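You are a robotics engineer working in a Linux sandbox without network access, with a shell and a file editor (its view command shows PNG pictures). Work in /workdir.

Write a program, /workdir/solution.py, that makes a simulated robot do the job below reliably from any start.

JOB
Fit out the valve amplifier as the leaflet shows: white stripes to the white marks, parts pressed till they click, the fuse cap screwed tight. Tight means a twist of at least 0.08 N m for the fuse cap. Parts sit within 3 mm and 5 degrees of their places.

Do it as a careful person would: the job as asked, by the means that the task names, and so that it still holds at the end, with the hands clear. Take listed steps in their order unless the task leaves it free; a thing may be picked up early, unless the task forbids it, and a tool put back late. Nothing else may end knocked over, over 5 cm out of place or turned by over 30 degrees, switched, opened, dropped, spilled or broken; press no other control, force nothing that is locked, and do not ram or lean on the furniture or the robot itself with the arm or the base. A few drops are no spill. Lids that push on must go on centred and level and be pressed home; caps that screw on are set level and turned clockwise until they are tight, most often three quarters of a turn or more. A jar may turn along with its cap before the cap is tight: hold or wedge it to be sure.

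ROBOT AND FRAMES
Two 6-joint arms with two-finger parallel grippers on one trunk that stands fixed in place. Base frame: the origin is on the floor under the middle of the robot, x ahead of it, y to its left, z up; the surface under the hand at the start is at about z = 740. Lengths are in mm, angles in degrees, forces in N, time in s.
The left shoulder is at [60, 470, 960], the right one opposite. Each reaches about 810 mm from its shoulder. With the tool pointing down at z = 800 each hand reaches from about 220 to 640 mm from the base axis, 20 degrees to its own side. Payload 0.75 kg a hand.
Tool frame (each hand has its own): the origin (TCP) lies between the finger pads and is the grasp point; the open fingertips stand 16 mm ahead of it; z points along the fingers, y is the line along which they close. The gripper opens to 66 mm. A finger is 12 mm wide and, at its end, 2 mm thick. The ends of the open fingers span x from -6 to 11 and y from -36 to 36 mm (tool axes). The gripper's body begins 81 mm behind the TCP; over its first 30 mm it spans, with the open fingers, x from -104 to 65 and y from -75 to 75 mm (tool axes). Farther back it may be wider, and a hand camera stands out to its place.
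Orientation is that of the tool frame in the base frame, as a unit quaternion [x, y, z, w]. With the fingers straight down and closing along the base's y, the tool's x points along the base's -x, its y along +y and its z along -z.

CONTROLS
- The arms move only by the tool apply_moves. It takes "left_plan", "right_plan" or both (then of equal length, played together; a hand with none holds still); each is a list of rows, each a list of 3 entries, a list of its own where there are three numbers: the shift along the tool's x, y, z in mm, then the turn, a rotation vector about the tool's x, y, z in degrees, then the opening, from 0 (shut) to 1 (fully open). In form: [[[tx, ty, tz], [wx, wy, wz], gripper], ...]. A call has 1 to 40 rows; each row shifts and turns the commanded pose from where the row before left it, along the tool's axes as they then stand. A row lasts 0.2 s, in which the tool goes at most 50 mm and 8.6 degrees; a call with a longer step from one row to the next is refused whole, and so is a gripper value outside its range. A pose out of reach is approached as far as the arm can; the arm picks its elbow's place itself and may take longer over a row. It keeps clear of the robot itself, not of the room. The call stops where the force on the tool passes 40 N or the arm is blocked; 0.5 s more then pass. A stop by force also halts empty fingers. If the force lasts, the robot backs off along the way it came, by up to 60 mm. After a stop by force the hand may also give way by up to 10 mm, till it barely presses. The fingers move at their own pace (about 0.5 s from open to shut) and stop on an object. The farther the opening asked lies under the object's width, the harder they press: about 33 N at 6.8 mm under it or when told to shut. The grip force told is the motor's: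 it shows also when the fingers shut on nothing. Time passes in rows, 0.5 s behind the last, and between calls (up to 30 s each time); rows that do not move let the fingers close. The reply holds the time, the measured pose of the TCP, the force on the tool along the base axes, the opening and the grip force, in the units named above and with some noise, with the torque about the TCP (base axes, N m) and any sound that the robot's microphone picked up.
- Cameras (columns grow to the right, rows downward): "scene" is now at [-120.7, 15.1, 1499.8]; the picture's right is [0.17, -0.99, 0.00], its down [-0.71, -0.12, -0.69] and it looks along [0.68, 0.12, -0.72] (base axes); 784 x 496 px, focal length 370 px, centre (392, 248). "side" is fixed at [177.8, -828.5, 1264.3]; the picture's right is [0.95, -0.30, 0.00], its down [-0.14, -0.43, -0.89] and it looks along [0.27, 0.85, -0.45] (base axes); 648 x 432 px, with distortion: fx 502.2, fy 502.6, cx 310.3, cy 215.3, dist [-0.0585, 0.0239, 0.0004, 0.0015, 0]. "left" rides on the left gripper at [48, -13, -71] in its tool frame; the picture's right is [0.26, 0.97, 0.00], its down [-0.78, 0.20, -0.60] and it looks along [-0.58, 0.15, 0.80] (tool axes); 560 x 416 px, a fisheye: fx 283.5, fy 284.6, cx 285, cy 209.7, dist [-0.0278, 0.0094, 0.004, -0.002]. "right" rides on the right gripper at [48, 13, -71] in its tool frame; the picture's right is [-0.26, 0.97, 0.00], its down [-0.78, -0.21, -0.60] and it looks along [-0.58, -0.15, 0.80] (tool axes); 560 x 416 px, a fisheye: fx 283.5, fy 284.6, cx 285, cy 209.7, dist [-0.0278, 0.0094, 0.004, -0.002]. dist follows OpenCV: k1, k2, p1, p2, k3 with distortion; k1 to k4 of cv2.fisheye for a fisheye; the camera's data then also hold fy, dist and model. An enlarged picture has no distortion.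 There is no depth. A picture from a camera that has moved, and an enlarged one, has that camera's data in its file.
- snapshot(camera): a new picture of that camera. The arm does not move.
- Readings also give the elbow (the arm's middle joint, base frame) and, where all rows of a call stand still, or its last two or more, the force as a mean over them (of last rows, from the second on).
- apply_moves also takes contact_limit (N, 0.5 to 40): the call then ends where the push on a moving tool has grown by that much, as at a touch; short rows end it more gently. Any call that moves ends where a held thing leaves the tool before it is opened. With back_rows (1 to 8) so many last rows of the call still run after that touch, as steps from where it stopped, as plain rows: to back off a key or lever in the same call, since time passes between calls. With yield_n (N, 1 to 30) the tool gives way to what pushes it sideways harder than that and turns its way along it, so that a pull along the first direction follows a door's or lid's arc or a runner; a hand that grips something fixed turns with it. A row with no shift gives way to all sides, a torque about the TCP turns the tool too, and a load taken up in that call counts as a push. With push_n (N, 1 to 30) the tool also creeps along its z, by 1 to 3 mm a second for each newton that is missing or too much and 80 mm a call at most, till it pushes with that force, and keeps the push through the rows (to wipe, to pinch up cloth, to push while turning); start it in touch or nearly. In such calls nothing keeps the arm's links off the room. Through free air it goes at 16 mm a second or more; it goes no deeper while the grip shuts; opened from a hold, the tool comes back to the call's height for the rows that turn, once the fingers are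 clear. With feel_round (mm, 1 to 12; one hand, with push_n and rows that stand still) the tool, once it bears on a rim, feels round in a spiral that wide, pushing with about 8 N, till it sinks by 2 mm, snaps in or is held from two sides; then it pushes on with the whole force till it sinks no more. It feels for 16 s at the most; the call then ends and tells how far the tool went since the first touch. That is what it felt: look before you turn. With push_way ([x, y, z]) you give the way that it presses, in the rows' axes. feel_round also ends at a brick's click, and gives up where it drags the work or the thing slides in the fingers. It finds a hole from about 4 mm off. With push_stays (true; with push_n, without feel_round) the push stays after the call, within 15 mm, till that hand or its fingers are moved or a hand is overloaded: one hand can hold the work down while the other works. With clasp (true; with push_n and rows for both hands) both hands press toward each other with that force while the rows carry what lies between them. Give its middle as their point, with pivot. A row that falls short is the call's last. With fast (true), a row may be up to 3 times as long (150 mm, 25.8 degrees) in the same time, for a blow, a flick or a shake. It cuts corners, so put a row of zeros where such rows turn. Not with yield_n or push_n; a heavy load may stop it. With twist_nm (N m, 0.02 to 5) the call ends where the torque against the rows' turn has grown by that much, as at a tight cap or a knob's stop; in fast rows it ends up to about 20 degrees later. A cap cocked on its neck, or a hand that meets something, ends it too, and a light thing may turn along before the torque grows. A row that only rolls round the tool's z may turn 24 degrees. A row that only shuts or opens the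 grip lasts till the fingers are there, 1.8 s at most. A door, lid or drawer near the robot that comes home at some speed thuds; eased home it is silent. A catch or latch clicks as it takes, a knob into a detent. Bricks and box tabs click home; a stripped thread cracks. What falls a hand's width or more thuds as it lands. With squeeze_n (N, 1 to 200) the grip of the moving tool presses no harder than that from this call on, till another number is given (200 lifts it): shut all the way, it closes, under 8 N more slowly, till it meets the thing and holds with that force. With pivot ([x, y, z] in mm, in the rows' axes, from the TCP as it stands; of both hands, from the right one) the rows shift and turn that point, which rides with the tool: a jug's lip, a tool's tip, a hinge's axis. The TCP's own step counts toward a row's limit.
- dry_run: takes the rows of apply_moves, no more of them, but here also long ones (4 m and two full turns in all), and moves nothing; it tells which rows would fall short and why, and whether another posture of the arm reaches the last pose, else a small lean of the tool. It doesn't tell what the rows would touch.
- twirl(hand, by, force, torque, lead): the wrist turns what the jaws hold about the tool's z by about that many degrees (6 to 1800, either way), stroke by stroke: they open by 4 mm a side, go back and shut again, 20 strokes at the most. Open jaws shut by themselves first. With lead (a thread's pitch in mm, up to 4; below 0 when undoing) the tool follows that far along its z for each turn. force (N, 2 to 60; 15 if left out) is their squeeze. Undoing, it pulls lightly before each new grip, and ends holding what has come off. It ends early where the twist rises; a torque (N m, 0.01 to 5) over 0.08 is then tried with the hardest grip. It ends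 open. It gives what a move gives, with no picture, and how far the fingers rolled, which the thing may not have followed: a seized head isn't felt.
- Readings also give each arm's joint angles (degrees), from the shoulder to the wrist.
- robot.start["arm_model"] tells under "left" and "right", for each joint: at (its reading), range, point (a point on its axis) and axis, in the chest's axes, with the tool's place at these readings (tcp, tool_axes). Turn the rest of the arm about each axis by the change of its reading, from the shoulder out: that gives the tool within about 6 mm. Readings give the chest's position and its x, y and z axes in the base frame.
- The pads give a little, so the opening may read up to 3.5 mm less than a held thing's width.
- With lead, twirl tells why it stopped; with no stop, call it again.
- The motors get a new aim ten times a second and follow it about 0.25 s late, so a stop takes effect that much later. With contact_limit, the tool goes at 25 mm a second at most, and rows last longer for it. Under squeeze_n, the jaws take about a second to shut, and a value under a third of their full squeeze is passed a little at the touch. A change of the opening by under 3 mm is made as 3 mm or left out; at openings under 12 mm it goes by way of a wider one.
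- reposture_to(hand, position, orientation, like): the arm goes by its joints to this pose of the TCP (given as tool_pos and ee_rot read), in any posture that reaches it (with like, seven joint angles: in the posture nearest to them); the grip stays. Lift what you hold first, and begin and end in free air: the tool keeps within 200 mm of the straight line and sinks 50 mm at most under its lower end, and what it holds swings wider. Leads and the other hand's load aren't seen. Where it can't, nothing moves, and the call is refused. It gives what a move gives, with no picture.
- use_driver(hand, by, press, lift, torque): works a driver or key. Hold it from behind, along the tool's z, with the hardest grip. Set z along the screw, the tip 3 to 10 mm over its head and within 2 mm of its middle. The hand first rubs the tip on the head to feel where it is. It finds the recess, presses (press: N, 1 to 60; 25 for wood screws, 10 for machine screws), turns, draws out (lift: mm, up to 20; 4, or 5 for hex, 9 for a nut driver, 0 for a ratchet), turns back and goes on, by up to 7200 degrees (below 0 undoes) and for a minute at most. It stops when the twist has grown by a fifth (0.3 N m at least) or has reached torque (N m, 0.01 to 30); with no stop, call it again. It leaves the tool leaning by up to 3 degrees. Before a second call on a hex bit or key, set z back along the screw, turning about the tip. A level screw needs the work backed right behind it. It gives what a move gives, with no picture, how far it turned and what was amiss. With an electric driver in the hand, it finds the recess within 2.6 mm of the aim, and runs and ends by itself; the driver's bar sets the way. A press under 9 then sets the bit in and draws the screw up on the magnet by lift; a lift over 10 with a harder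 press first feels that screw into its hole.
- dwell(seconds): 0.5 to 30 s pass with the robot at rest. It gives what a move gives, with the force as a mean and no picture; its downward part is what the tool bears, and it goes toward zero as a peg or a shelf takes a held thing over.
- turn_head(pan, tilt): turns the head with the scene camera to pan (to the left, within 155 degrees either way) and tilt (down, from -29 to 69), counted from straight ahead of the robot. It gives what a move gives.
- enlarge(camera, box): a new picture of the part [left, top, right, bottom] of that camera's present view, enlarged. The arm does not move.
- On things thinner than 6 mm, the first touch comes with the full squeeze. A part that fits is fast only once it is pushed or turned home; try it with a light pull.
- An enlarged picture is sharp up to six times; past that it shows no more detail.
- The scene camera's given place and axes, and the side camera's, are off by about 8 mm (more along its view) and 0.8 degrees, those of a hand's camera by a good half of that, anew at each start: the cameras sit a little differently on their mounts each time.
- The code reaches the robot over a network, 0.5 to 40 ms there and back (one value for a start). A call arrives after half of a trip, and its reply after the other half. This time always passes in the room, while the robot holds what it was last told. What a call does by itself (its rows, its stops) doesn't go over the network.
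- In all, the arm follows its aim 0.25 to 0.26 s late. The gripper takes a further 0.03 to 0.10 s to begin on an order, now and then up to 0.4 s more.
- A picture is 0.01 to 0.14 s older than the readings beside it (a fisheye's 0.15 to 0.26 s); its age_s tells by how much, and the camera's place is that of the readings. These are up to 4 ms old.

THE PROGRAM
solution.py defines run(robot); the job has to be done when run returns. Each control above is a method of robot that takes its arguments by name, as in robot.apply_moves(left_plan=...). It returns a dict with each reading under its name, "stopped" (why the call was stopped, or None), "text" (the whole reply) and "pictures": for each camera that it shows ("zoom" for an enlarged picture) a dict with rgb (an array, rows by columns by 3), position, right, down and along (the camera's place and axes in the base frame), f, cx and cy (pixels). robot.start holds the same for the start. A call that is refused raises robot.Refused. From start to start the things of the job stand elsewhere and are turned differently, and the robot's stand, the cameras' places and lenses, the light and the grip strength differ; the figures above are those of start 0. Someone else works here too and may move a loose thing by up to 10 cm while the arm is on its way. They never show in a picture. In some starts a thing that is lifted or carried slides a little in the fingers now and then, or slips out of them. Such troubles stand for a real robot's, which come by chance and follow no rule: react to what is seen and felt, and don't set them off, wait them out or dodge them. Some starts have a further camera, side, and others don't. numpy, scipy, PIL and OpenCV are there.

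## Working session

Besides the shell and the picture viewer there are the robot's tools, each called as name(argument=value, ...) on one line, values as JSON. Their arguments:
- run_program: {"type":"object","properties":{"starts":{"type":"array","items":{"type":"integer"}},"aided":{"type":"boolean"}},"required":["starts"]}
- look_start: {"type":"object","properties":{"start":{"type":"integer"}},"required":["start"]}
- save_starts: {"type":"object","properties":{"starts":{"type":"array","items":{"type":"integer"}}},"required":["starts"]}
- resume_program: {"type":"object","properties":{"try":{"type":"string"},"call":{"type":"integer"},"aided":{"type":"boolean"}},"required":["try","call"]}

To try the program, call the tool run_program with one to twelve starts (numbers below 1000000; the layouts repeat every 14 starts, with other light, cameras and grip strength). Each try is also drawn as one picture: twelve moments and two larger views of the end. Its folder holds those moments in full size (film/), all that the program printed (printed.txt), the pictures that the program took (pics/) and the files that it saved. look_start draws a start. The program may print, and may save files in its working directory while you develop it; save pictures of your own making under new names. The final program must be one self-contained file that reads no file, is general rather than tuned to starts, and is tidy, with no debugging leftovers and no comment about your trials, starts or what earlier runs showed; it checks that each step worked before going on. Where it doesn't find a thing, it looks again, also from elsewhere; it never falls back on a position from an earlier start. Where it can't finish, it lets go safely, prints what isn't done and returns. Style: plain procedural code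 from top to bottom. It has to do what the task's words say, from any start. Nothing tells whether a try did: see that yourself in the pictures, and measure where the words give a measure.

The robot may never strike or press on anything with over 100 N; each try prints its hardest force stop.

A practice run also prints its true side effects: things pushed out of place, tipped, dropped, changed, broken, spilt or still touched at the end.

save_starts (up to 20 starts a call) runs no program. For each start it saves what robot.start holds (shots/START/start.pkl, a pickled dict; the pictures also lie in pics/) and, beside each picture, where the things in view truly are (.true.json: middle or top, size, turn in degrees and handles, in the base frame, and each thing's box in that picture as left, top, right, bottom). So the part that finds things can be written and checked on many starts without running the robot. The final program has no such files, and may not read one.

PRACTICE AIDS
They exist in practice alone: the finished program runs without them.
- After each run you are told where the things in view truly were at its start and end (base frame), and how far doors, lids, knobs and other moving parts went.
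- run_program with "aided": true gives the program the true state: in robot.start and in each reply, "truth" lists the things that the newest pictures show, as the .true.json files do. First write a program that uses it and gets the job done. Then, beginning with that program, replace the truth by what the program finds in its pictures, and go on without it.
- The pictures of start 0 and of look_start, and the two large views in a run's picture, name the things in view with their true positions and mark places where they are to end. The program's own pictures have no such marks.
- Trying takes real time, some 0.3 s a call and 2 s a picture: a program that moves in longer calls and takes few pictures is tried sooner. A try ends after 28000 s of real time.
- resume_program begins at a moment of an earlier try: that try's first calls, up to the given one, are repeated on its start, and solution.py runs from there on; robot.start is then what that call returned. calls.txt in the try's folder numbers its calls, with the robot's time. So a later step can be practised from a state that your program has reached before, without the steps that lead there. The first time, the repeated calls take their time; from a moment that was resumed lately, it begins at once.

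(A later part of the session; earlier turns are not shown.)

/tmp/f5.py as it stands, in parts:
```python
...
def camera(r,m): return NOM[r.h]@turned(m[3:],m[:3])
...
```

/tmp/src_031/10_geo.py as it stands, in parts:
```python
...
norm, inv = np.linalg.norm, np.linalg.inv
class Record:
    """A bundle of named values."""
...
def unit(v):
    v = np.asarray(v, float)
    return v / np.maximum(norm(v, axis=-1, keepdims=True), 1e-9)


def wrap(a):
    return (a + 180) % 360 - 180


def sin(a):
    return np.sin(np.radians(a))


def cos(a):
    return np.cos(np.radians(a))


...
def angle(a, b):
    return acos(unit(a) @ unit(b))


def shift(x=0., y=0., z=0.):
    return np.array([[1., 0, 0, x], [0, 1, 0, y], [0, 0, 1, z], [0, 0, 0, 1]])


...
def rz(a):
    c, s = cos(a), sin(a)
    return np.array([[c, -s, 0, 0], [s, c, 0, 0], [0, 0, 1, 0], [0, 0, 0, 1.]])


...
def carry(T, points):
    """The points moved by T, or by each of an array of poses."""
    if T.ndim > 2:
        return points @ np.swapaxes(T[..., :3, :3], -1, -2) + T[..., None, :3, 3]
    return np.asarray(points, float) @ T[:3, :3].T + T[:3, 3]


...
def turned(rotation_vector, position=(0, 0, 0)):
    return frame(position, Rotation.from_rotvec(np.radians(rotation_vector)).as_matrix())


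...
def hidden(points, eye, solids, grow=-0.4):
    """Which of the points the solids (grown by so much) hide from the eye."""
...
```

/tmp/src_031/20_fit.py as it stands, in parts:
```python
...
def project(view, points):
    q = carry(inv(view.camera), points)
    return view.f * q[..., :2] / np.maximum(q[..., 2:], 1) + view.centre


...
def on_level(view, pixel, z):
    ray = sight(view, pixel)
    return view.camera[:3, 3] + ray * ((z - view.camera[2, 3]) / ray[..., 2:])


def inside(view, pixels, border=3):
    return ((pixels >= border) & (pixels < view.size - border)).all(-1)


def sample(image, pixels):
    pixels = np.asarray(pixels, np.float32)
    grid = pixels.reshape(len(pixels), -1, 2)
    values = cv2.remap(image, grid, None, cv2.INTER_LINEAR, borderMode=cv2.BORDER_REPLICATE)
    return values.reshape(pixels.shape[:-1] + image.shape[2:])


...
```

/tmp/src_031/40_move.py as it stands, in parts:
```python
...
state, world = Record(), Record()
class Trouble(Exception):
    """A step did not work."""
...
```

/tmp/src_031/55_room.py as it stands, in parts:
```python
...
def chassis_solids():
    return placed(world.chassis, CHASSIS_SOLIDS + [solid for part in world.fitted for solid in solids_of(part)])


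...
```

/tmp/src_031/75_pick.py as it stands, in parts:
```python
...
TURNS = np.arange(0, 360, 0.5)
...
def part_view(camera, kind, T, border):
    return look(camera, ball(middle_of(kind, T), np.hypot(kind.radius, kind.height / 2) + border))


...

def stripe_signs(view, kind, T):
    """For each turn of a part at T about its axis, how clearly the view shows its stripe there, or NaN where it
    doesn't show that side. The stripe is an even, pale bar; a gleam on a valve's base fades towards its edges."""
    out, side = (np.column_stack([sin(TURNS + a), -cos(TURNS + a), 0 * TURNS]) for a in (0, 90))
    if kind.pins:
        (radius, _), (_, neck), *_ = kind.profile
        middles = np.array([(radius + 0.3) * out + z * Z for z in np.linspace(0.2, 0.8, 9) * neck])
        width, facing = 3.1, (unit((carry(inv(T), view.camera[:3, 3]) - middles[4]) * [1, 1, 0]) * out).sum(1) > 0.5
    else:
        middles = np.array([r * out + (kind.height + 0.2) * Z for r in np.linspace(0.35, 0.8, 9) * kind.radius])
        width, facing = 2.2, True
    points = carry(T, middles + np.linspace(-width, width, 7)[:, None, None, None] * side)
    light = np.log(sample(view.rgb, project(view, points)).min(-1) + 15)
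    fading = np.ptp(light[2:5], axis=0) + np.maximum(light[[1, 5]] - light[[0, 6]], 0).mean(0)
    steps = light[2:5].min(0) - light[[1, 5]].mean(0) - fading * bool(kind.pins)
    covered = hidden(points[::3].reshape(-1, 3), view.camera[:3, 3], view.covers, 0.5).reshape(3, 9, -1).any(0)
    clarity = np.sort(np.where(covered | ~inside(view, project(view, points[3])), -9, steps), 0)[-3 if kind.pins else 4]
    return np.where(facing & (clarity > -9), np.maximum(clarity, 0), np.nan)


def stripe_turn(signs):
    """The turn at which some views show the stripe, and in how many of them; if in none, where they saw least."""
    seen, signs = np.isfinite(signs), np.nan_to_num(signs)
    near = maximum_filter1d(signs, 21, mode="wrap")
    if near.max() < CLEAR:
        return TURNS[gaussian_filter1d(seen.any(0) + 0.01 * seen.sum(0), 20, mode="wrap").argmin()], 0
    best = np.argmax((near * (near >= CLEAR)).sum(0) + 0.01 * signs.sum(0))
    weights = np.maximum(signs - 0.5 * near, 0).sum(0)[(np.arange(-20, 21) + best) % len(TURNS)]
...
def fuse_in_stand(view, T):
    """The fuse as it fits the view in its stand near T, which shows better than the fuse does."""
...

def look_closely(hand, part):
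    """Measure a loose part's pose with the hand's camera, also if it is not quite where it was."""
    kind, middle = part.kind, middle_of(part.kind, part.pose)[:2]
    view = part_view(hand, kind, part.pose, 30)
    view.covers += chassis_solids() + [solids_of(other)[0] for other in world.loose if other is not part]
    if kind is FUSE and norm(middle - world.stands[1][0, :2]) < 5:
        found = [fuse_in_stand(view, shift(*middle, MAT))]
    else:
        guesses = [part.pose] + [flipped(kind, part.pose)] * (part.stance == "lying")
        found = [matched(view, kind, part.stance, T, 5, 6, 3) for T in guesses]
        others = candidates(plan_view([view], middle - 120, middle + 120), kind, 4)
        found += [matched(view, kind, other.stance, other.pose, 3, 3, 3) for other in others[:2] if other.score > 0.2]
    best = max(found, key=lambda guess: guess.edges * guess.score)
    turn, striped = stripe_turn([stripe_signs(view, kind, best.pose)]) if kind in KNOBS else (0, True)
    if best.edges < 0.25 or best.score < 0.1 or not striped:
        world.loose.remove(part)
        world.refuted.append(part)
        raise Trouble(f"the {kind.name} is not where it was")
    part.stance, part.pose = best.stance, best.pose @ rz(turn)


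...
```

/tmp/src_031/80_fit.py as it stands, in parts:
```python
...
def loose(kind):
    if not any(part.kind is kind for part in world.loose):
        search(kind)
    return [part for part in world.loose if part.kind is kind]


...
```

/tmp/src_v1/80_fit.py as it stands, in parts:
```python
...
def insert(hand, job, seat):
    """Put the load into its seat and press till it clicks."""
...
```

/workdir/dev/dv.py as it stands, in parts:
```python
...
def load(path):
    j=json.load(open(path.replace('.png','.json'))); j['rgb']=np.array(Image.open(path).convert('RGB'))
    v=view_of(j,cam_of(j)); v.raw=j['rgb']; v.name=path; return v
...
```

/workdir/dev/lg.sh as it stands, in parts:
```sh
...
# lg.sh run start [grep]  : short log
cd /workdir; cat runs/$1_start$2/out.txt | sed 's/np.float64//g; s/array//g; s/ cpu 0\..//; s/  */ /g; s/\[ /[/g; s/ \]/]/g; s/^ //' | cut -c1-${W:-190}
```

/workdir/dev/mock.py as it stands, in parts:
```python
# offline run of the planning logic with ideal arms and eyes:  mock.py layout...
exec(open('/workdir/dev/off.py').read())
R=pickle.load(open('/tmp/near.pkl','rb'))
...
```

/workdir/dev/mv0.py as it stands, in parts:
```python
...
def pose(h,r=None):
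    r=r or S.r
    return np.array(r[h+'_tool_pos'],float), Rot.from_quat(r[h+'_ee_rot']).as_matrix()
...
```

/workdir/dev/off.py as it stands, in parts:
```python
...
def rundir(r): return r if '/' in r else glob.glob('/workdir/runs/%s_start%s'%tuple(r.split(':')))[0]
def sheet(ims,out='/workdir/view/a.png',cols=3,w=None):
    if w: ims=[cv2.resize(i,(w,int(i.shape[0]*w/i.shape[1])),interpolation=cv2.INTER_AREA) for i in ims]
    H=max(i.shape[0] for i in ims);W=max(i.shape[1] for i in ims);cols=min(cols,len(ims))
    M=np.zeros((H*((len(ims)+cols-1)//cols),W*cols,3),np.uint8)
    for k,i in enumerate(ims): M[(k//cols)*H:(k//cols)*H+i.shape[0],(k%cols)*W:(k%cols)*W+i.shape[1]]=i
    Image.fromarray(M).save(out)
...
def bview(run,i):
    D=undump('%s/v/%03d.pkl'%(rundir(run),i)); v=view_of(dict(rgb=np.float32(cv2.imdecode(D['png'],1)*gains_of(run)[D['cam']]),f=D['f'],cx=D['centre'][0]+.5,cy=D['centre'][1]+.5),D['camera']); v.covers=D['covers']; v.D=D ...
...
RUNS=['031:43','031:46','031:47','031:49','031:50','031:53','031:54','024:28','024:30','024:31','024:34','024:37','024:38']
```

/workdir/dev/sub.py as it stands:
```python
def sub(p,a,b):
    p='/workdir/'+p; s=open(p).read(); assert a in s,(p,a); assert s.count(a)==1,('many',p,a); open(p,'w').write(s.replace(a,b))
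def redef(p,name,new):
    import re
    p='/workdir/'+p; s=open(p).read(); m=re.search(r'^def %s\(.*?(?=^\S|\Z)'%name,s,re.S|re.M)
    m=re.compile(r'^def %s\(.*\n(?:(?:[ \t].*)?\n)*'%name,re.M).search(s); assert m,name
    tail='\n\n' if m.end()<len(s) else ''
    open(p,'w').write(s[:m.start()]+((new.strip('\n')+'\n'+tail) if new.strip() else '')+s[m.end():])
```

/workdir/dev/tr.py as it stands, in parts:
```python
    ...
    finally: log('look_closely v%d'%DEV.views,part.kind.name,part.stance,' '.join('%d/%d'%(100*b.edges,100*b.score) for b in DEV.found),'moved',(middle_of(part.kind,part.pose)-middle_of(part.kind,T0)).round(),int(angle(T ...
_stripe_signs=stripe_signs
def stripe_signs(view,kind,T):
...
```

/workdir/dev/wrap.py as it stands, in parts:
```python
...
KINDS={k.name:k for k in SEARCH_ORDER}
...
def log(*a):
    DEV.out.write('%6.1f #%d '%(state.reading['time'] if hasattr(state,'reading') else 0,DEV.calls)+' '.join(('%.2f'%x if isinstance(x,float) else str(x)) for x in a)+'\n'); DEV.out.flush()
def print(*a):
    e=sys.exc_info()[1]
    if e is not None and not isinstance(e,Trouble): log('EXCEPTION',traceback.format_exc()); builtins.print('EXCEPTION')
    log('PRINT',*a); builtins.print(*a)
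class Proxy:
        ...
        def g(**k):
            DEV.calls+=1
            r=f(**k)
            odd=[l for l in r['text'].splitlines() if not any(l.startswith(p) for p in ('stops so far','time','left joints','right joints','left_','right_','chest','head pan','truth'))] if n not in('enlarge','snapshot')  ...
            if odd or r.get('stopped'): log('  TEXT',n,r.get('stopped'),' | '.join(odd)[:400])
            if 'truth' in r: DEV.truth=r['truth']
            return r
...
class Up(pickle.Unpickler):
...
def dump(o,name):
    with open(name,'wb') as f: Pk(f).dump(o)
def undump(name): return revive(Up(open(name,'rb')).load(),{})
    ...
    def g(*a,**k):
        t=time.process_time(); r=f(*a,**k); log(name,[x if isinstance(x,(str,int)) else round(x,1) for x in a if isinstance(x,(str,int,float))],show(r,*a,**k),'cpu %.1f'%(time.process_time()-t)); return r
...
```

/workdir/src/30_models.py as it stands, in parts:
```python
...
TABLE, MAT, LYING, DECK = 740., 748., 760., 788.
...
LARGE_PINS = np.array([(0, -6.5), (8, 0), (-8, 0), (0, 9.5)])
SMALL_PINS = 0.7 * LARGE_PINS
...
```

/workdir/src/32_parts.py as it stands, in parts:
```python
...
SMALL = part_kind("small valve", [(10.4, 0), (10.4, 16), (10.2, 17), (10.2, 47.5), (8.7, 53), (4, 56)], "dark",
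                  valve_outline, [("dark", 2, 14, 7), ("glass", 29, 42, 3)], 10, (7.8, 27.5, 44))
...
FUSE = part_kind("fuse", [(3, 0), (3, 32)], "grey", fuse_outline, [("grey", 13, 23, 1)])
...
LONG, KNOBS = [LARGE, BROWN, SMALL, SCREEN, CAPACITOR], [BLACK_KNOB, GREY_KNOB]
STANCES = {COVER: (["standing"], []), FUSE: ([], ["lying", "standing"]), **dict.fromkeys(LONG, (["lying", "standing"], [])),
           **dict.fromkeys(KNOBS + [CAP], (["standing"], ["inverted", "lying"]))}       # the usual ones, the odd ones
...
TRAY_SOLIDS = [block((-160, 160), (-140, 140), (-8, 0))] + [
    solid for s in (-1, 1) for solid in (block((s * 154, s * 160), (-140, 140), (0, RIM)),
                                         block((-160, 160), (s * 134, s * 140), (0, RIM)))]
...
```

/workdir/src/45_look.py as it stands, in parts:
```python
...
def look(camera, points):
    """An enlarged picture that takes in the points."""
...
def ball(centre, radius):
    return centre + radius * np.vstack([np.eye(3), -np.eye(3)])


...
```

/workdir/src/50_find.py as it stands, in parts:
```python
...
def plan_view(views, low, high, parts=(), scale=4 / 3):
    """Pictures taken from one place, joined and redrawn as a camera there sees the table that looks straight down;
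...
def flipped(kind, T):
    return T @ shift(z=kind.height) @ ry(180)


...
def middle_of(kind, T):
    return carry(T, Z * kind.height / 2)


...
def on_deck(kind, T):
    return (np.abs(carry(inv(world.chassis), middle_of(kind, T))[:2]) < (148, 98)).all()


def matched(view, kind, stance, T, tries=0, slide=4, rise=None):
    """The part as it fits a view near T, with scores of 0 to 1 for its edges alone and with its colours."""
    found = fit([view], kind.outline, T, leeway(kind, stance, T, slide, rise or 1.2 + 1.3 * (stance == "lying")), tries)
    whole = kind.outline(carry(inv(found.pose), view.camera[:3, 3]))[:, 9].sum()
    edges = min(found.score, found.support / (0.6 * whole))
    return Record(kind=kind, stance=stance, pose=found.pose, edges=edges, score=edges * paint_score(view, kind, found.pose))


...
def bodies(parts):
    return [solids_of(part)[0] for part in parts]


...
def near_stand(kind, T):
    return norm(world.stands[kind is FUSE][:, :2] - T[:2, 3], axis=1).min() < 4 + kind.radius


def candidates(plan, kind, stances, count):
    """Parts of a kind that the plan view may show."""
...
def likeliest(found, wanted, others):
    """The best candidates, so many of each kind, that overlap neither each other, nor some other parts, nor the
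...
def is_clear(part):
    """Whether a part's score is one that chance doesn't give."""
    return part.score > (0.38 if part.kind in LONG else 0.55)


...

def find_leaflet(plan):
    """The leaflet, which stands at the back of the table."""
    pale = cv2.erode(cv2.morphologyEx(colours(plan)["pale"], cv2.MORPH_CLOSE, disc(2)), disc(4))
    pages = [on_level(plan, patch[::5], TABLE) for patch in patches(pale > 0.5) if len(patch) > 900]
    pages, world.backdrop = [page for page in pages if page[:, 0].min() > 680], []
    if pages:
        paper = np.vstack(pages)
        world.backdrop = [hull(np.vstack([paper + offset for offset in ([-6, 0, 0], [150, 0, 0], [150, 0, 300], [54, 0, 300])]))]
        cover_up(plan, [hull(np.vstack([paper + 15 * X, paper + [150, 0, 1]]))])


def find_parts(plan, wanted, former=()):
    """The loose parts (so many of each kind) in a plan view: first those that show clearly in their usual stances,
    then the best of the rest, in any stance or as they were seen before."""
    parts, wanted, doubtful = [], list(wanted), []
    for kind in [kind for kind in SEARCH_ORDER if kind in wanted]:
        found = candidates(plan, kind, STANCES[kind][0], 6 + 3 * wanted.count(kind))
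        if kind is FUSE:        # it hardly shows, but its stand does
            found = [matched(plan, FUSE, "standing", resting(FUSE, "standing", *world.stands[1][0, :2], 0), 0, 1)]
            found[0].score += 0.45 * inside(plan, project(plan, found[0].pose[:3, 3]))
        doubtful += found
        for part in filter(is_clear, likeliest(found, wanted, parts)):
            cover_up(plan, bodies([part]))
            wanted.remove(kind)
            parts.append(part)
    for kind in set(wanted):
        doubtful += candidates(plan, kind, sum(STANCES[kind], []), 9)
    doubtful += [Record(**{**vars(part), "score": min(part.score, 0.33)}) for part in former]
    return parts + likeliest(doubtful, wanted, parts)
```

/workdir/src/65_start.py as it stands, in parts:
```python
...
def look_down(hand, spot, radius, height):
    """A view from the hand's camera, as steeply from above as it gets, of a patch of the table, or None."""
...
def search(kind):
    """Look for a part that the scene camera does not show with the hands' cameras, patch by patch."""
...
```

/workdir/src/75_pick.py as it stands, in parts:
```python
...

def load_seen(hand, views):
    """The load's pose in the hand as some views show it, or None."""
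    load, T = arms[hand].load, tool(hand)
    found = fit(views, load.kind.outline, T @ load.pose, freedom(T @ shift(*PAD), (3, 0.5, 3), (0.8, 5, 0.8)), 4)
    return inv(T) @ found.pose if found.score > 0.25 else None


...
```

```bash
cd /workdir; for s in 43 49 50 54; do grep -h "stripe_turn\|find_stripe\|pick_up\|plan_handover" runs/031_start$s/out.txt | sed 's/np.float64//g; s/array//g; s/ cpu.*//; s/  */ /g' | awk '/pick_up/{p=$0} /stripe_turn/{t=$0} /find_stripe/{ if ($5=="1]" && $6=="False") {print substr(p,1,100); print "   ",substr(t,1,120); last=1} else if (last) {print "   ",substr(t,1,140); last=0}}'; done; python dev/sv.py raw 031:43:155-157,189-191 031:49:109-111,152-154 031:50:84-87 031:54:101-103 w=330 c=6
```

```text
 976.1 #560 pick_up [] ('large valve', 'left', 'z11 t90 turn-87', 'cost 1.1', False, ([550.9, 253.8,
     986.5 #565 stripe_turn [] (0.0, 0, [(0.0, 0), (0.0, 0), (0.0, 0), (0.0, 0)])
    1018.1 #582 stripe_turn [] (-174.0, 2, [(0.0, 0), (0.0, 0), (0.0, 0), (1.13, -174), (1.22, -174)])
1150.2 #650 pick_up [] ('large valve', 'left', 'z11 t90 turn-90', 'cost 0.7', False, ([589.3, 455.5,
    1157.7 #655 stripe_turn [] (0.0, 0, [(0.0, 0), (0.0, 0), (0.0, 0), (0.0, 0)])
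    1189.5 #671 stripe_turn [] (-165.9, 2, [(0.0, 0), (0.0, 0), (0.0, 0), (0.6, -165), (1.02, -166)])
 641.8 #362 pick_up [] ('small valve', 'left', 'z8 t100 turn-90', 'cost 1.4', False, ([590.5, 337.1,
     650.6 #367 stripe_turn [] (0.0, 0, [(0.0, 0), (0.0, 0), (0.0, 0), (0.0, 0)])
     683.5 #385 stripe_turn [] (-166.4, 2, [(0.0, 0), (0.01, -3), (0.0, 0), (0.78, -167), (1.05, -166)])
 855.1 #496 pick_up [] ('small valve', 'left', 'z7 t100 turn-90', 'cost 4.5', False, ([655.9, 347.5,
     862.1 #501 stripe_turn [] (0.0, 0, [(0.0, 0), (0.0, 0), (0.0, 0), (0.0, 0)])
     893.4 #517 stripe_turn [] (-167.2, 2, [(0.0, 0), (0.0, 0), (0.0, 0), (1.06, -167), (0.6, -167)])
1401.8 #824 pick_up [] ('large valve', 'left', 'z11 t-90 turn90', 'cost 1.0', False, ([618.5, 509.2,
    1414.8 #831 stripe_turn [] (173.5, 0, [(0.0, 0), (0.0, 0), (0.0, 0), (0.0, 0), (0.0, 0)])
    1446.1 #846 stripe_turn [] (16.1, 2, [(0.0, 0), (1.04, 16), (0.88, 16)])
 540.0 #301 pick_up [] ('small valve', 'left', 'z13 t100 turn-90', 'cost 1.1', False, ([513.9, 240.6
     562.8 #309 stripe_turn [] (-4.0, 0, [(0.0, 0), (0.02, -78), (0.0, 0), (0.0, 0), (0.0, 0)])
     597.0 #328 stripe_turn [] (171.7, 2, [(0.0, 0), (0.0, 0), (0.0, 0), (1.47, 172), (1.19, 171)])
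 613.1 #353 pick_up [] ('small valve', 'left', 'z7 t-100 turn87', 'cost 3.7', False, ([550. , 356.7,
     619.8 #358 stripe_turn [] (0.0, 0, [(0.0, 0), (0.01, -105), (0.0, 0), (0.0, 0)])
     656.6 #379 stripe_turn [] (-166.1, 2, [(0.0, 0), (0.0, 0), (0.0, 0), (0.14, -167), (0.21, -165), (0.37, -166)])
```

View /workdir/view/a.png

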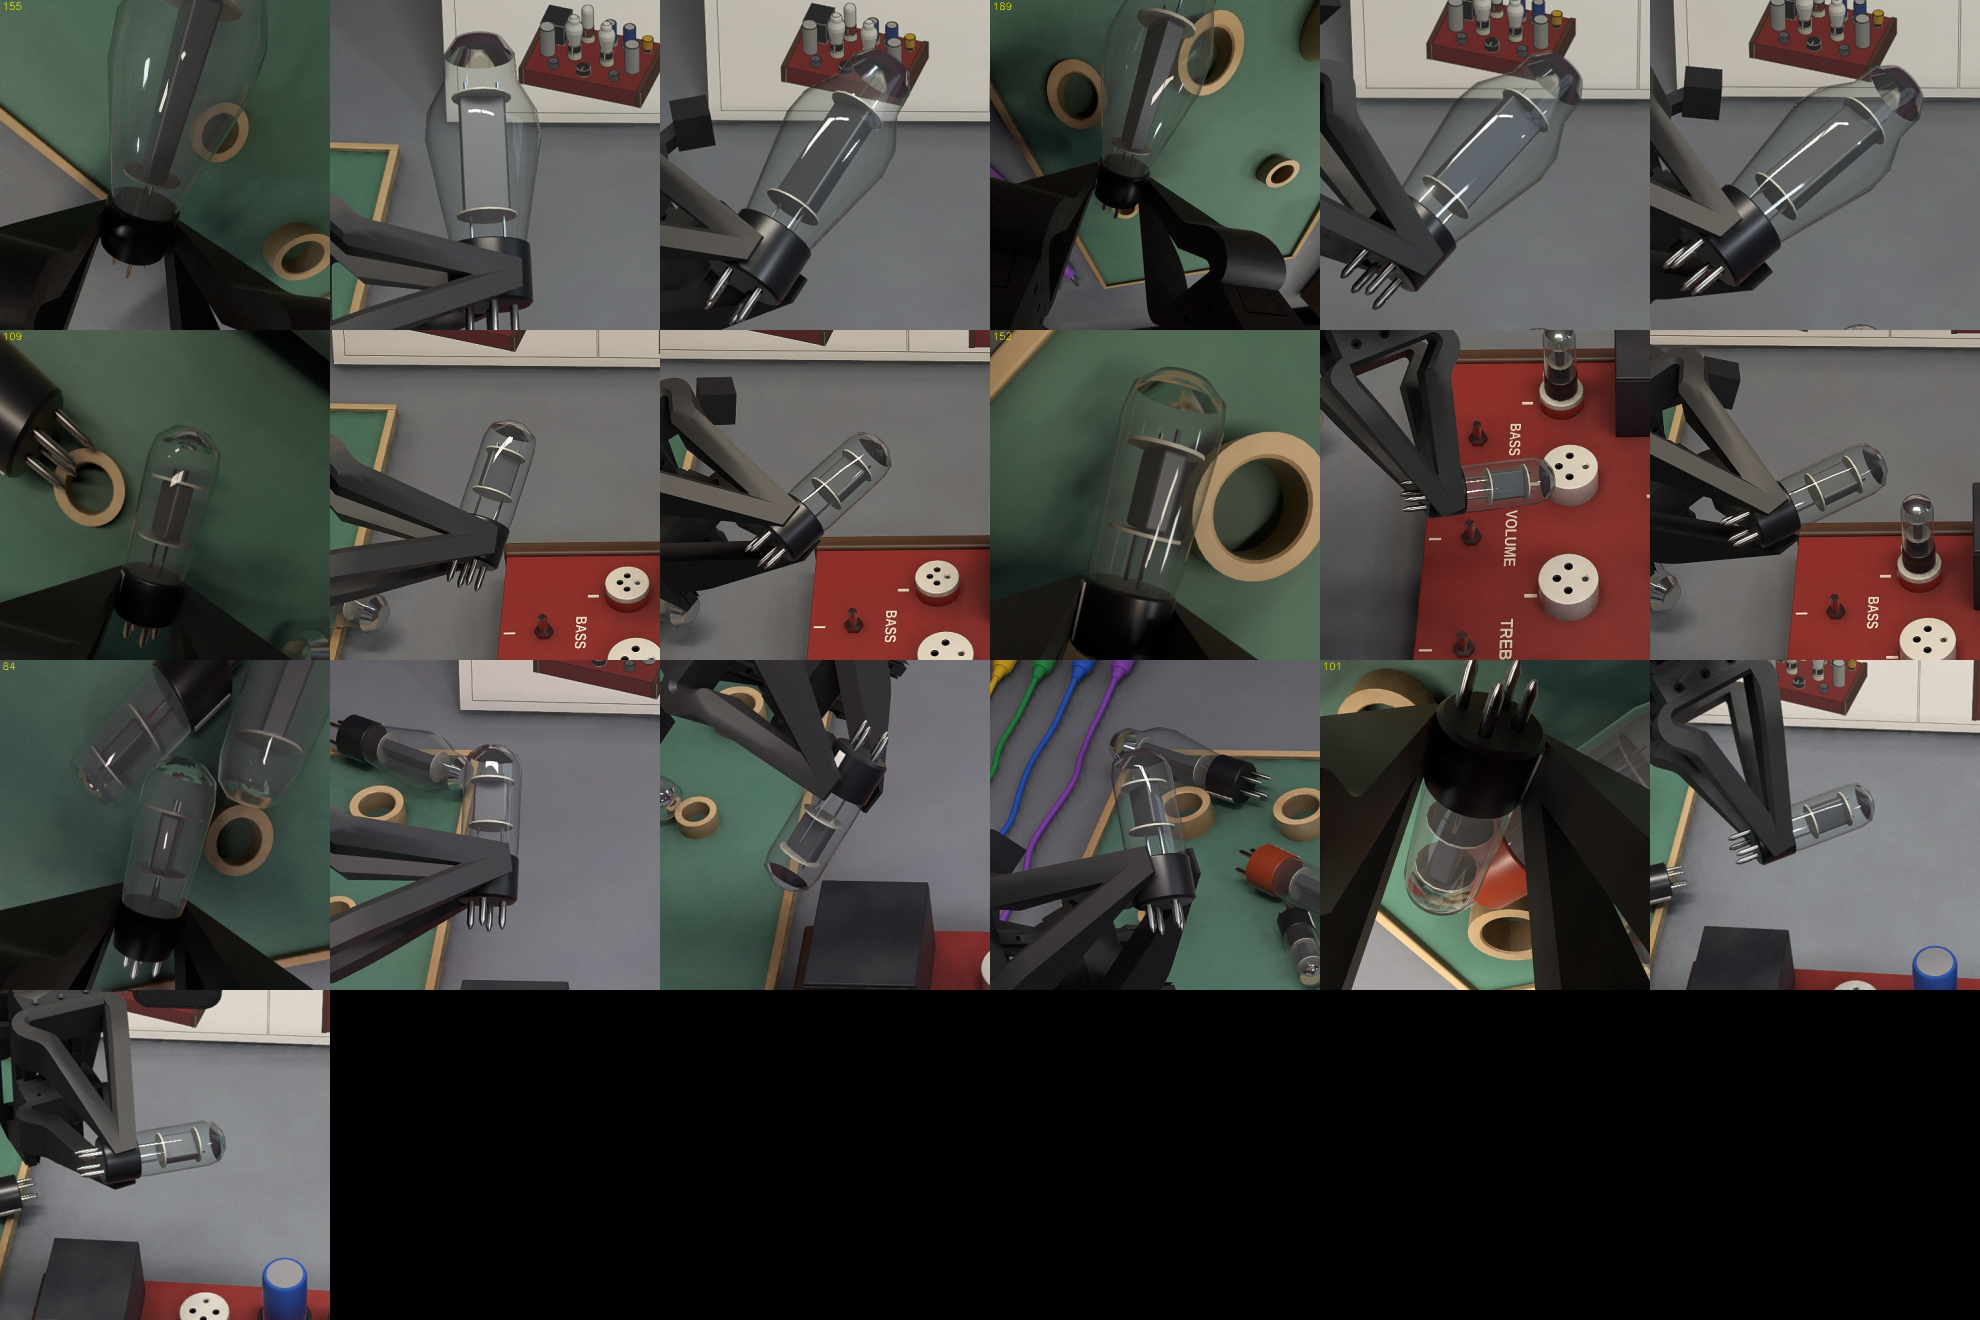

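```bash
cd /workdir; cat > /tmp/p2.py <<'EOF'
exec(open('/workdir/dev/off.py').read())
# collect giver look-overs: (run, own view, show views, true turn)
cases=[]
for run in RUNS[:7]:
    L=open(rundir(run)+'/out.txt').read().splitlines(); cur=None; pend=None
    for l in L:
        if 'pick_up' in l and 'valve' in l and 'TROUBLE' not in l: cur=dict(run=run,views=[]); pend=None
        m=re.search(r'fit v(\d+) \w+ (show|load_seen) score ([\d.]+)',l)
        if m and m[2]=='load_seen': own=int(m[1])
        if m and cur is not None and m[2]=='show': cur['views'].append(int(m[1]))
        m=re.search(r'stripe_turn \[\] \(([-\d.]+), (\d)',l)
        if m: t=float(m[1])
        if 'find_stripe' in l and 'TROUBLE' not in l:
            if ', 1]' in l and cur is not None:
                cur['turn']=t; cur['seen']='True' in l; cur['own']=own
                if cur['seen']: cases.append(cur)
                else: pend=cur
                cur=None
            elif pend is not None: pend['turn']+=t; cases.append(pend); pend=None
pickle.dump(cases,open('/tmp/cases.pkl','wb')); print(len(cases))
ims=[]
for c in cases:
    for i in c['views'][-1:]:
        S=undump('%s/v/%03d_stripe.pkl'%(rundir(c['run']),i)); v=bview(c['run'],i); k=S['kind']; T=S['T']@rz(c['turn'])
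        holes=SMALL_PINS if k is SMALL else LARGE_PINS
        p=project(v,carry(T,-5*Z)).astype(int); r=55
        im=cv2.getRectSubPix(np.clip(v.raw*1.3,0,255).astype(np.uint8),(2*r,2*r),(float(p[0]),float(p[1]))); im=cv2.resize(im,None,fx=3,fy=3,interpolation=cv2.INTER_CUBIC)
        for n,(x,y) in enumerate(holes):
            for z in (0,-k.pins):
                q=(project(v,carry(T,(x,y,z)))-p+r)*3; cv2.circle(im,(int(q[0]),int(q[1])),3,[(255,0,0),(255,255,0),(255,255,0),(0,255,255)][n],-1)
        cv2.putText(im,'%s %d %s'%(c['run'],i,c['seen']),(4,16),0,.5,(255,255,0)); ims.append(im)
sheet(ims[:24],cols=6)
EOF
python /tmp/p2.py
```

```text
37
```

View /workdir/view/a.png

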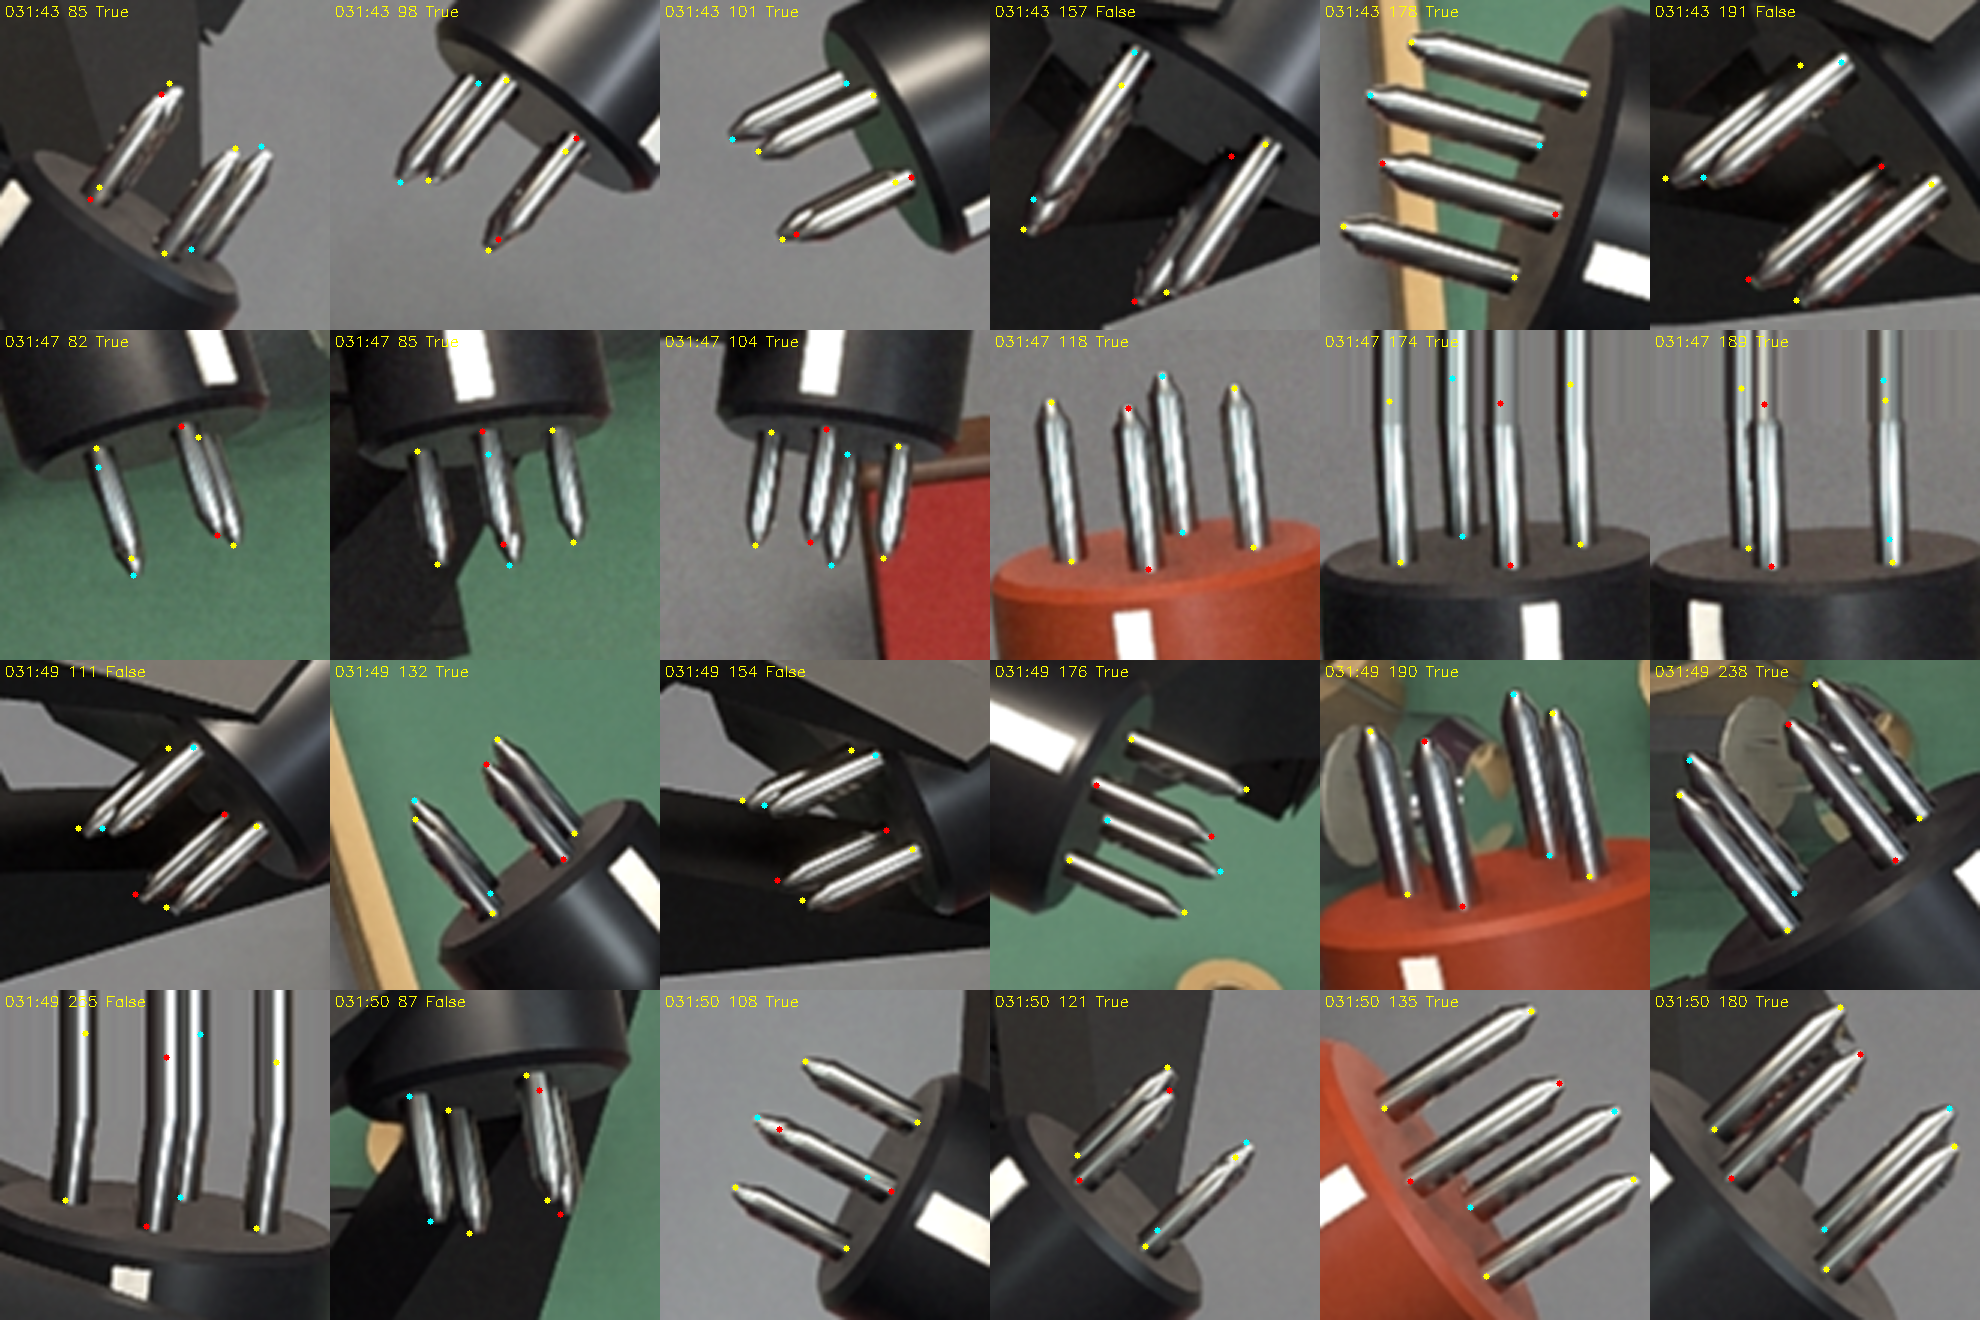

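```bash
cd /workdir; cat > /tmp/p3.py <<'EOF'
exec(open('/workdir/dev/off.py').read())
cases=pickle.load(open('/tmp/cases.pkl','rb'))
def pin_signs(view, kind, T):
    """For each turn of a valve at T about its axis, how clearly the view shows the gleam of its pins there."""
    across = unit(np.cross(Z, carry(inv(T), view.camera[:3, 3])))
    pins = np.array([(x, y, -z * kind.pins) for x, y in LARGE_PINS * (0.7 if kind is SMALL else 1) for z in (0.2, 0.35, 0.5, 0.65)])
    points = carry(np.array([rz(turn) for turn in TURNS]), pins)[:, :, None] + np.arange(-6, 7)[:, None] * across * 0.3*(1 if kind is SMALL else 1.15)
    light = np.log(sample(view.rgb, project(view, carry(T, points))).mean(-1) + 15)
    ridge = light[..., 4:9] - W*np.maximum(light[..., :5], light[..., 8:])-(1-W)*(light[..., :5]+ light[..., 8:])/2
    return np.clip(ridge.reshape(len(TURNS), 4, 4, 5).mean(2), LO, HI).mean(1).max(1)
data=[]
for c in cases:
    data.append([(bview(c['run'],i),undump('%s/v/%03d_stripe.pkl'%(rundir(c['run']),i))) for i in c['views'] if os.path.exists('%s/v/%03d_stripe.pkl'%(rundir(c['run']),i))])
for W,LO,HI in ((1,-.3,.6),(0,-.3,.6),(.5,-.3,.8),(.5,0,.5)):
  out=''
  for c,d in zip(cases,data):
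    if not d: continue
    s=sum(pin_signs(v,S['kind'],S['T']) for v,S in d); e=wrap(TURNS-c['turn'])
    out+=' %s%d:%d(%.0f/%.0f)'%('' if c['seen'] else '*',len(d),e[s.argmax()],100*(s[abs(e)<15].max()-s[abs(e)>150].max()),100*(s[abs(e)<15].max()-s[abs(e)>30].max()))
  print(W,LO,HI,out)
EOF
python /tmp/p3.py
```

```text
1 -0.3 0.6  2:3(20/20) 1:1(12/3) 1:0(14/0) *2:1(0/0) 1:2(17/2) *2:0(25/23) 1:-169(-2/-2) 1:2(0/0) 1:-1(3/2) 3:1(39/39) 3:-1(40/36) 2:-1(17/17) *2:-2(5/0) 1:163(-11/-11) *2:-3(1/1) 2:3(13/13) 2:0(49/42) 2:0(60/40) *3:-1(40/40) *3:0(44/30) 1:-1(0/0) 2:2(14/2) 3:0(40/35) 2:0(36/32) 3:0(41/41) 3:0(50/47) 1:-99(-1/-5) 4:-2(2/2) 3:0(60/56) 2:1(2/2) *2:2(25/15) 2:0(12/10) 2:0(25/22) 2:1(1/1) 2:1(45/26)
0 -0.3 0.6  2:4(12/12) 1:0(3/0) 1:0(8/0) *2:97(4/-11) 1:-1(4/0) *2:-1(16/16) 1:-93(0/-0) 1:-1(0/0) 1:-3(0/0) 3:1(31/31) 3:-2(34/22) 2:2(29/29) *2:72(1/-5) 1:162(-8/-8) *2:154(-7/-7) 2:4(31/22) 2:0(40/38) 2:0(48/32) *3:-3(18/18) *3:-1(46/37) 1:0(0/0) 2:4(14/6) 3:1(39/33) 2:-1(31/20) 3:-1(36/36) 3:0(55/40) 1:-175(-4/-4) 4:-2(3/3) 3:0(40/40) 2:-178(-3/-3) *2:1(16/2) 2:-2(26/9) 2:0(30/19) 2:-102(3/-3) 2:0(46/29)
0.5 -0.3 0.8  2:3(16/16) 1:0(12/4) 1:73(17/-2) *2:1(4/4) 1:0(22/3) *2:0(34/32) 1:-171(-2/-2) 1:2(0/0) 1:-1(6/0) 3:0(49/49) 3:0(54/52) 2:0(27/27) *2:-1(4/1) 1:163(-9/-9) *2:-3(3/3) 2:3(26/26) 2:0(62/54) 2:0(72/50) *3:-1(36/36) *3:-2(52/39) 1:179(-1/-1) 2:102(14/-0) 3:0(38/35) 2:0(44/36) 3:0(49/49) 3:1(55/41) 1:-176(-6/-6) 4:-1(5/5) 3:0(64/61) 2:-179(-5/-5) *2:2(31/15) 2:-1(22/16) 2:0(31/23) 2:0(1/1) 2:0(52/33)
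0.5 0 0.5  2:5(11/11) 1:0(4/0) 1:0(6/0) *2:176(-6/-6) 1:-2(4/0) *2:0(15/15) 1:-5(0/0) 1:-1(0/0) 1:-3(0/0) 3:-1(25/25) 3:-2(25/19) 2:3(14/14) *2:-1(0/0) 1:162(-7/-7) *2:-3(1/1) 2:4(15/12) 2:0(31/25) 2:0(39/25) *3:-2(14/14) *3:0(30/17) 1:177(-0/-0) 2:4(15/4) 3:0(28/28) 2:0(26/19) 3:-1(25/25) 3:1(30/24) 1:-175(-3/-3) 4:-2(3/3) 3:0(33/31) 2:1(2/2) *2:1(16/6) 2:-1(20/5) 2:0(16/14) 2:-1(2/2) 2:1(36/21)
```

```bash
cd /workdir; cat > /tmp/ed5.py <<'EOF'
import sys; sys.path.insert(0,'/workdir/dev')
from sub import *
F='src/50_find.py'
sub(F,'''    doubtful += [Record(**{**vars(part), "score": min(part.score, 0.33)}) for part in former]
''','''    low, high = bench()
    doubtful = [part for part in doubtful if low - 20 < middle_of(part.kind, part.pose)[1] < high + 20]
    doubtful += [Record(**{**vars(part), "score": min(part.score, 0.33)}) for part in former]
''')
sub(F,'''def find_leaflet(plan):''','''def bench():
    """The span (in y) of the table that the trays and what lies between them take up."""
    edges = np.vstack([carry(T, TRAY_SOLIDS[0].points) for T in world.trays])[:, 1]
    return edges.min(), edges.max()


def find_leaflet(plan):''')
P='src/75_pick.py'
redef(P,'flipped','')
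redef(P,'stripe_signs','''
def stripe_signs(view, kind, T):
    """For each turn of a valve at T about its axis, how clearly the view shows its stripe there, or NaN where it
    doesn't show that side. The stripe is an even, pale bar; a gleam on the base fades towards its edges."""
    out, side = (np.column_stack([sin(TURNS + a), -cos(TURNS + a), 0 * TURNS]) for a in (0, 90))
    (radius, _), (_, neck), *_ = kind.profile
    middles = np.array([(radius + 0.3) * out + z * Z for z in np.linspace(0.2, 0.8, 9) * neck])
    facing = (unit((carry(inv(T), view.camera[:3, 3]) - middles[4]) * [1, 1, 0]) * out).sum(1) > 0.5
    points = carry(T, middles + np.linspace(-3.1, 3.1, 7)[:, None, None, None] * side)
    light = np.log(sample(view.rgb, project(view, points)).min(-1) + 15)
    fading = np.ptp(light[2:5], axis=0) + np.maximum(light[[1, 5]] - light[[0, 6]], 0).mean(0)
    steps = light[2:5].min(0) - light[[1, 5]].mean(0) - fading
    covered = hidden(points[::3].reshape(-1, 3), view.camera[:3, 3], view.covers, 0.5).reshape(3, 9, -1).any(0)
    clarity = np.sort(np.where(covered | ~inside(view, project(view, points[3])), -9, steps), 0)[-3]
    return np.where(facing & (clarity > -9), np.maximum(clarity, 0), np.nan)


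def pin_signs(view, kind, T):
    """For each turn of a valve at T about its axis, how clearly the view shows the gleam of its pins there."""
    holes, step = (SMALL_PINS, 0.3) if kind is SMALL else (LARGE_PINS, 0.345)
    pins = np.array([(x, y, -z * kind.pins) for x, y in holes for z in (0.2, 0.35, 0.5, 0.65)])
    across = np.outer(np.arange(-6, 7) * step, unit(np.cross(Z, carry(inv(T), view.camera[:3, 3]))))
    points = carry(np.array([rz(turn) for turn in TURNS]), pins)[:, :, None] + across
    light = np.log(sample(view.rgb, project(view, carry(T, points))).mean(-1) + 15)
    ridge = light[..., 4:9] - np.maximum(light[..., :5], light[..., 8:])
    return np.clip(ridge.reshape(len(TURNS), 4, 4, 5).mean(2), -0.3, 0.6).mean(1).max(1)
''')
redef(P,'look_closely','''
def close_matches(view, part):
    """The part as it fits a close view about where it was: as it lay, the other way round and, if a knob, turned."""
    kind, T = part.kind, part.pose
    if kind is FUSE and part.stance == "standing" and near_stand(FUSE, T):
        return [fuse_in_stand(view, shift(*T[:2, 3], MAT))]
    rise, found = 7 if on_deck(kind, T) else 3, []
    other_way = {"lying": "lying", "standing": "inverted", "inverted": "standing"}[part.stance]
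    for stance, T in ((part.stance, T), (other_way, flipped(kind, T))):
        if stance in sum(STANCES[kind], []):
            found.append(matched(view, kind, stance, T, 5, 6, rise))
            turns = range(10, 360, 10) if kind in KNOBS and stance == "standing" else ()
            found += [matched(view, kind, stance, pose @ rz(turn), 0, 1, 1) for pose in [found[-1].pose] for turn in turns]
    return found


def look_closely(hand, part):
    """Measure a loose part's pose with the hand's camera. If it doesn't show clearly where it was, look round
    there, then also from higher up. Tell whether it was in place."""
    kind, middle = part.kind, middle_of(part.kind, part.pose)
    others = [other for other in world.loose if other is not part]
    view = part_view(hand, kind, part.pose, 30)
    view.covers += chassis_solids() + bodies(others)
    found = close_matches(view, part)
    for higher in (False, True):
        if any(map(is_clear, found)):
            break
        view = look_down(hand, middle, 160, 240) if higher else look(hand, ball(middle, 120))
        plan = view and plan_view([view], middle[:2] - 160, middle[:2] + 160, others)
        for other in likeliest(candidates(plan, kind, sum(STANCES[kind], []), 6), [kind], others) if plan else ():
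            other.score *= 0.85
            found.append(other)
    best = max(found, key=lambda guess: guess.edges * guess.score)
    if best.score < 0.25:
        world.loose.remove(part)
        world.refuted.append(part)
        raise Trouble(f"the {kind.name} is not where it was")
    swing = angle(best.pose[:3, 2], part.pose[:3, 2])
    part.stance, part.pose = best.stance, best.pose
    return norm(middle_of(kind, best.pose) - middle) < 12 and min(swing, 180 - swing) < 20
''')
EOF
python /tmp/ed5.py
cat > /tmp/c1.py <<'EOF'
exec(open('/workdir/dev/off.py').read())
__name__='x'
res={}
for run in sys.argv[1:]:
    L=open(rundir(run)+'/out.txt').read().splitlines()
    ck=undump(sorted(glob.glob(rundir(run)+'/ck*.pkl'))[0]); world.stands=ck['world']['stands']; world.trays=ck['world']['trays']
    for l in L:
        m=re.search(r'look_closely v(\d+) (.*?) (lying|standing)',l)
        if not m: continue
        v=bview(run,int(m[1])); D=v.D; world.chassis=D['chassis']; world.fitted=D['fitted']; k=KINDS[m[2]]
        c=on_level(v,v.size/2,760); part=min([p for p in D['loose'] if p.kind is k],key=lambda p:norm(middle_of(k,p.pose)-c))
        v.covers+=chassis_solids()+bodies(p for p in D['loose'] if p is not part)
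        f=close_matches(v,part); f.sort(key=lambda g:-g.edges*g.score); b=f[0]
        o=[g for g in f if g.pose[:3,2]@b.pose[:3,2]<0]
        res.setdefault(k.name,[]).append('%d/%d%s'%(b.edges*100,b.score*100,b.stance[0])+('(%d)'%(100*o[0].score) if o else '')+('@%s:%s'%(run[4:],m[1]) if not is_clear(b) and k is not FUSE else ''))
for k,r in res.items(): print(k,' '.join(r))
EOF
export OMP_NUM_THREADS=1 OPENBLAS_NUM_THREADS=1; sed -i 's/^_stripe_signs=stripe_signs/_stripe_signs=stripe_signs/' dev/tr.py
(python /tmp/c1.py 031:43 031:46 031:47 031:49 > /tmp/o1.txt 2>&1 &) ; python /tmp/c1.py 031:50 031:53 031:54 > /tmp/o2.txt 2>&1; sleep 5; cat /tmp/o1.txt /tmp/o2.txt
```

```text
grey knob 80/80s(42) 77/77s(39) 72/72s(31) 82/82s(40) 82/82s(38) 76/76s(35) 82/74s(31) 82/76s(27) 70/70s(32) 79/76s(32) 79/75s(32) 86/73s(29) 76/73s(34) 83/73s(32)
transformer cover 98/98s 76/56s 14/7s@46:38 97/97s 92/92s 93/93s 93/90s 47/47s@49:48
fuse 34/16s 32/20s 33/16s
fuse cap 71/71s(32) 68/68s(28) 70/70s(31)
capacitor 87/86l(55) 81/66l(43) 83/69l(50) 78/68l(47) 86/86l(55) 93/90l(59) 88/75l(49)
small valve 63/56l(28) 75/70l(19) 65/65l(26) 63/63l(20) 61/60l(19) 68/63l(33) 62/61l(31) 72/70l(20) 60/58l(30) 61/61l(25) 51/45l(32) 69/69l(25)
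brown-based valve 64/53l(8) 71/71l(12) 69/63l(7) 77/66l(7)
screen 74/67l(67) 84/74l(68) 6/1l(1)@47:128 86/75l(73) 78/65l(65) 58/55l(55) 31/11l(10)@49:218
large valve 45/44l(14) 59/59l(12) 61/54l(16) 59/57l(20) 27/17l(5)@47:185 72/59l(18) 10/7l(2)@49:234 55/53l(16) 60/50l(20)
black knob 82/61s(33) 81/38s(24)@43:204 82/66s(38) 83/80s(45) 79/79s(45) 81/73s(43)
grey knob 82/82s(43) 76/76s(37) 79/79s(38) 85/85s(39) 75/75s(34) 78/41s(18)@53:25 74/72s(31) 86/86s(62) 64/52s(15)@53:229 15/15i(14)@53:237 61/49s(14)@53:262 15/15i(9)@53:270 16/16s(15)@53:278 15/15i(14)@53:286 86/79s(35) 84/71s(31) 79/75s(35) 79/72s(34) 80/79s(36)
transformer cover 85/84s 83/75s 86/52s@53:33 85/64s 95/95s 92/84s
fuse 54/28s 35/17s 35/22s
fuse cap 66/66s(36) 68/68s(34) 70/70s(33)
capacitor 87/86l(56) 87/85l(56) 70/62l(42) 10/1l(0)@53:76 75/55l(39) 12/3l(0)@54:69 86/82l(55) 85/56l(39)
small valve 68/68l(18) 68/66l(30) 64/64l(26) 63/53l(28) 47/39l(21) 58/58l(30) 57/44l(22) 64/64l(33) 76/64l(25) 63/62l(26)
brown-based valve 73/71l(10) 68/58l(9) 68/52l(10)
screen 51/48l(48) 60/51l(51) 64/57l(57) 55/52l(52) 53/50l(50) 85/81l(81) 83/74l(73)
large valve 64/61l(12) 62/60l(16) 68/48l(5) 49/44l(15) 58/57l(17) 64/59l(14) 57/56l(18) 62/59l(18) 71/66l(14)
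black knob 81/63s(38) 83/76s(44) 76/51s(30)@53:213 78/62s(31) 80/42s(27)@54:191 80/75s(43)
```

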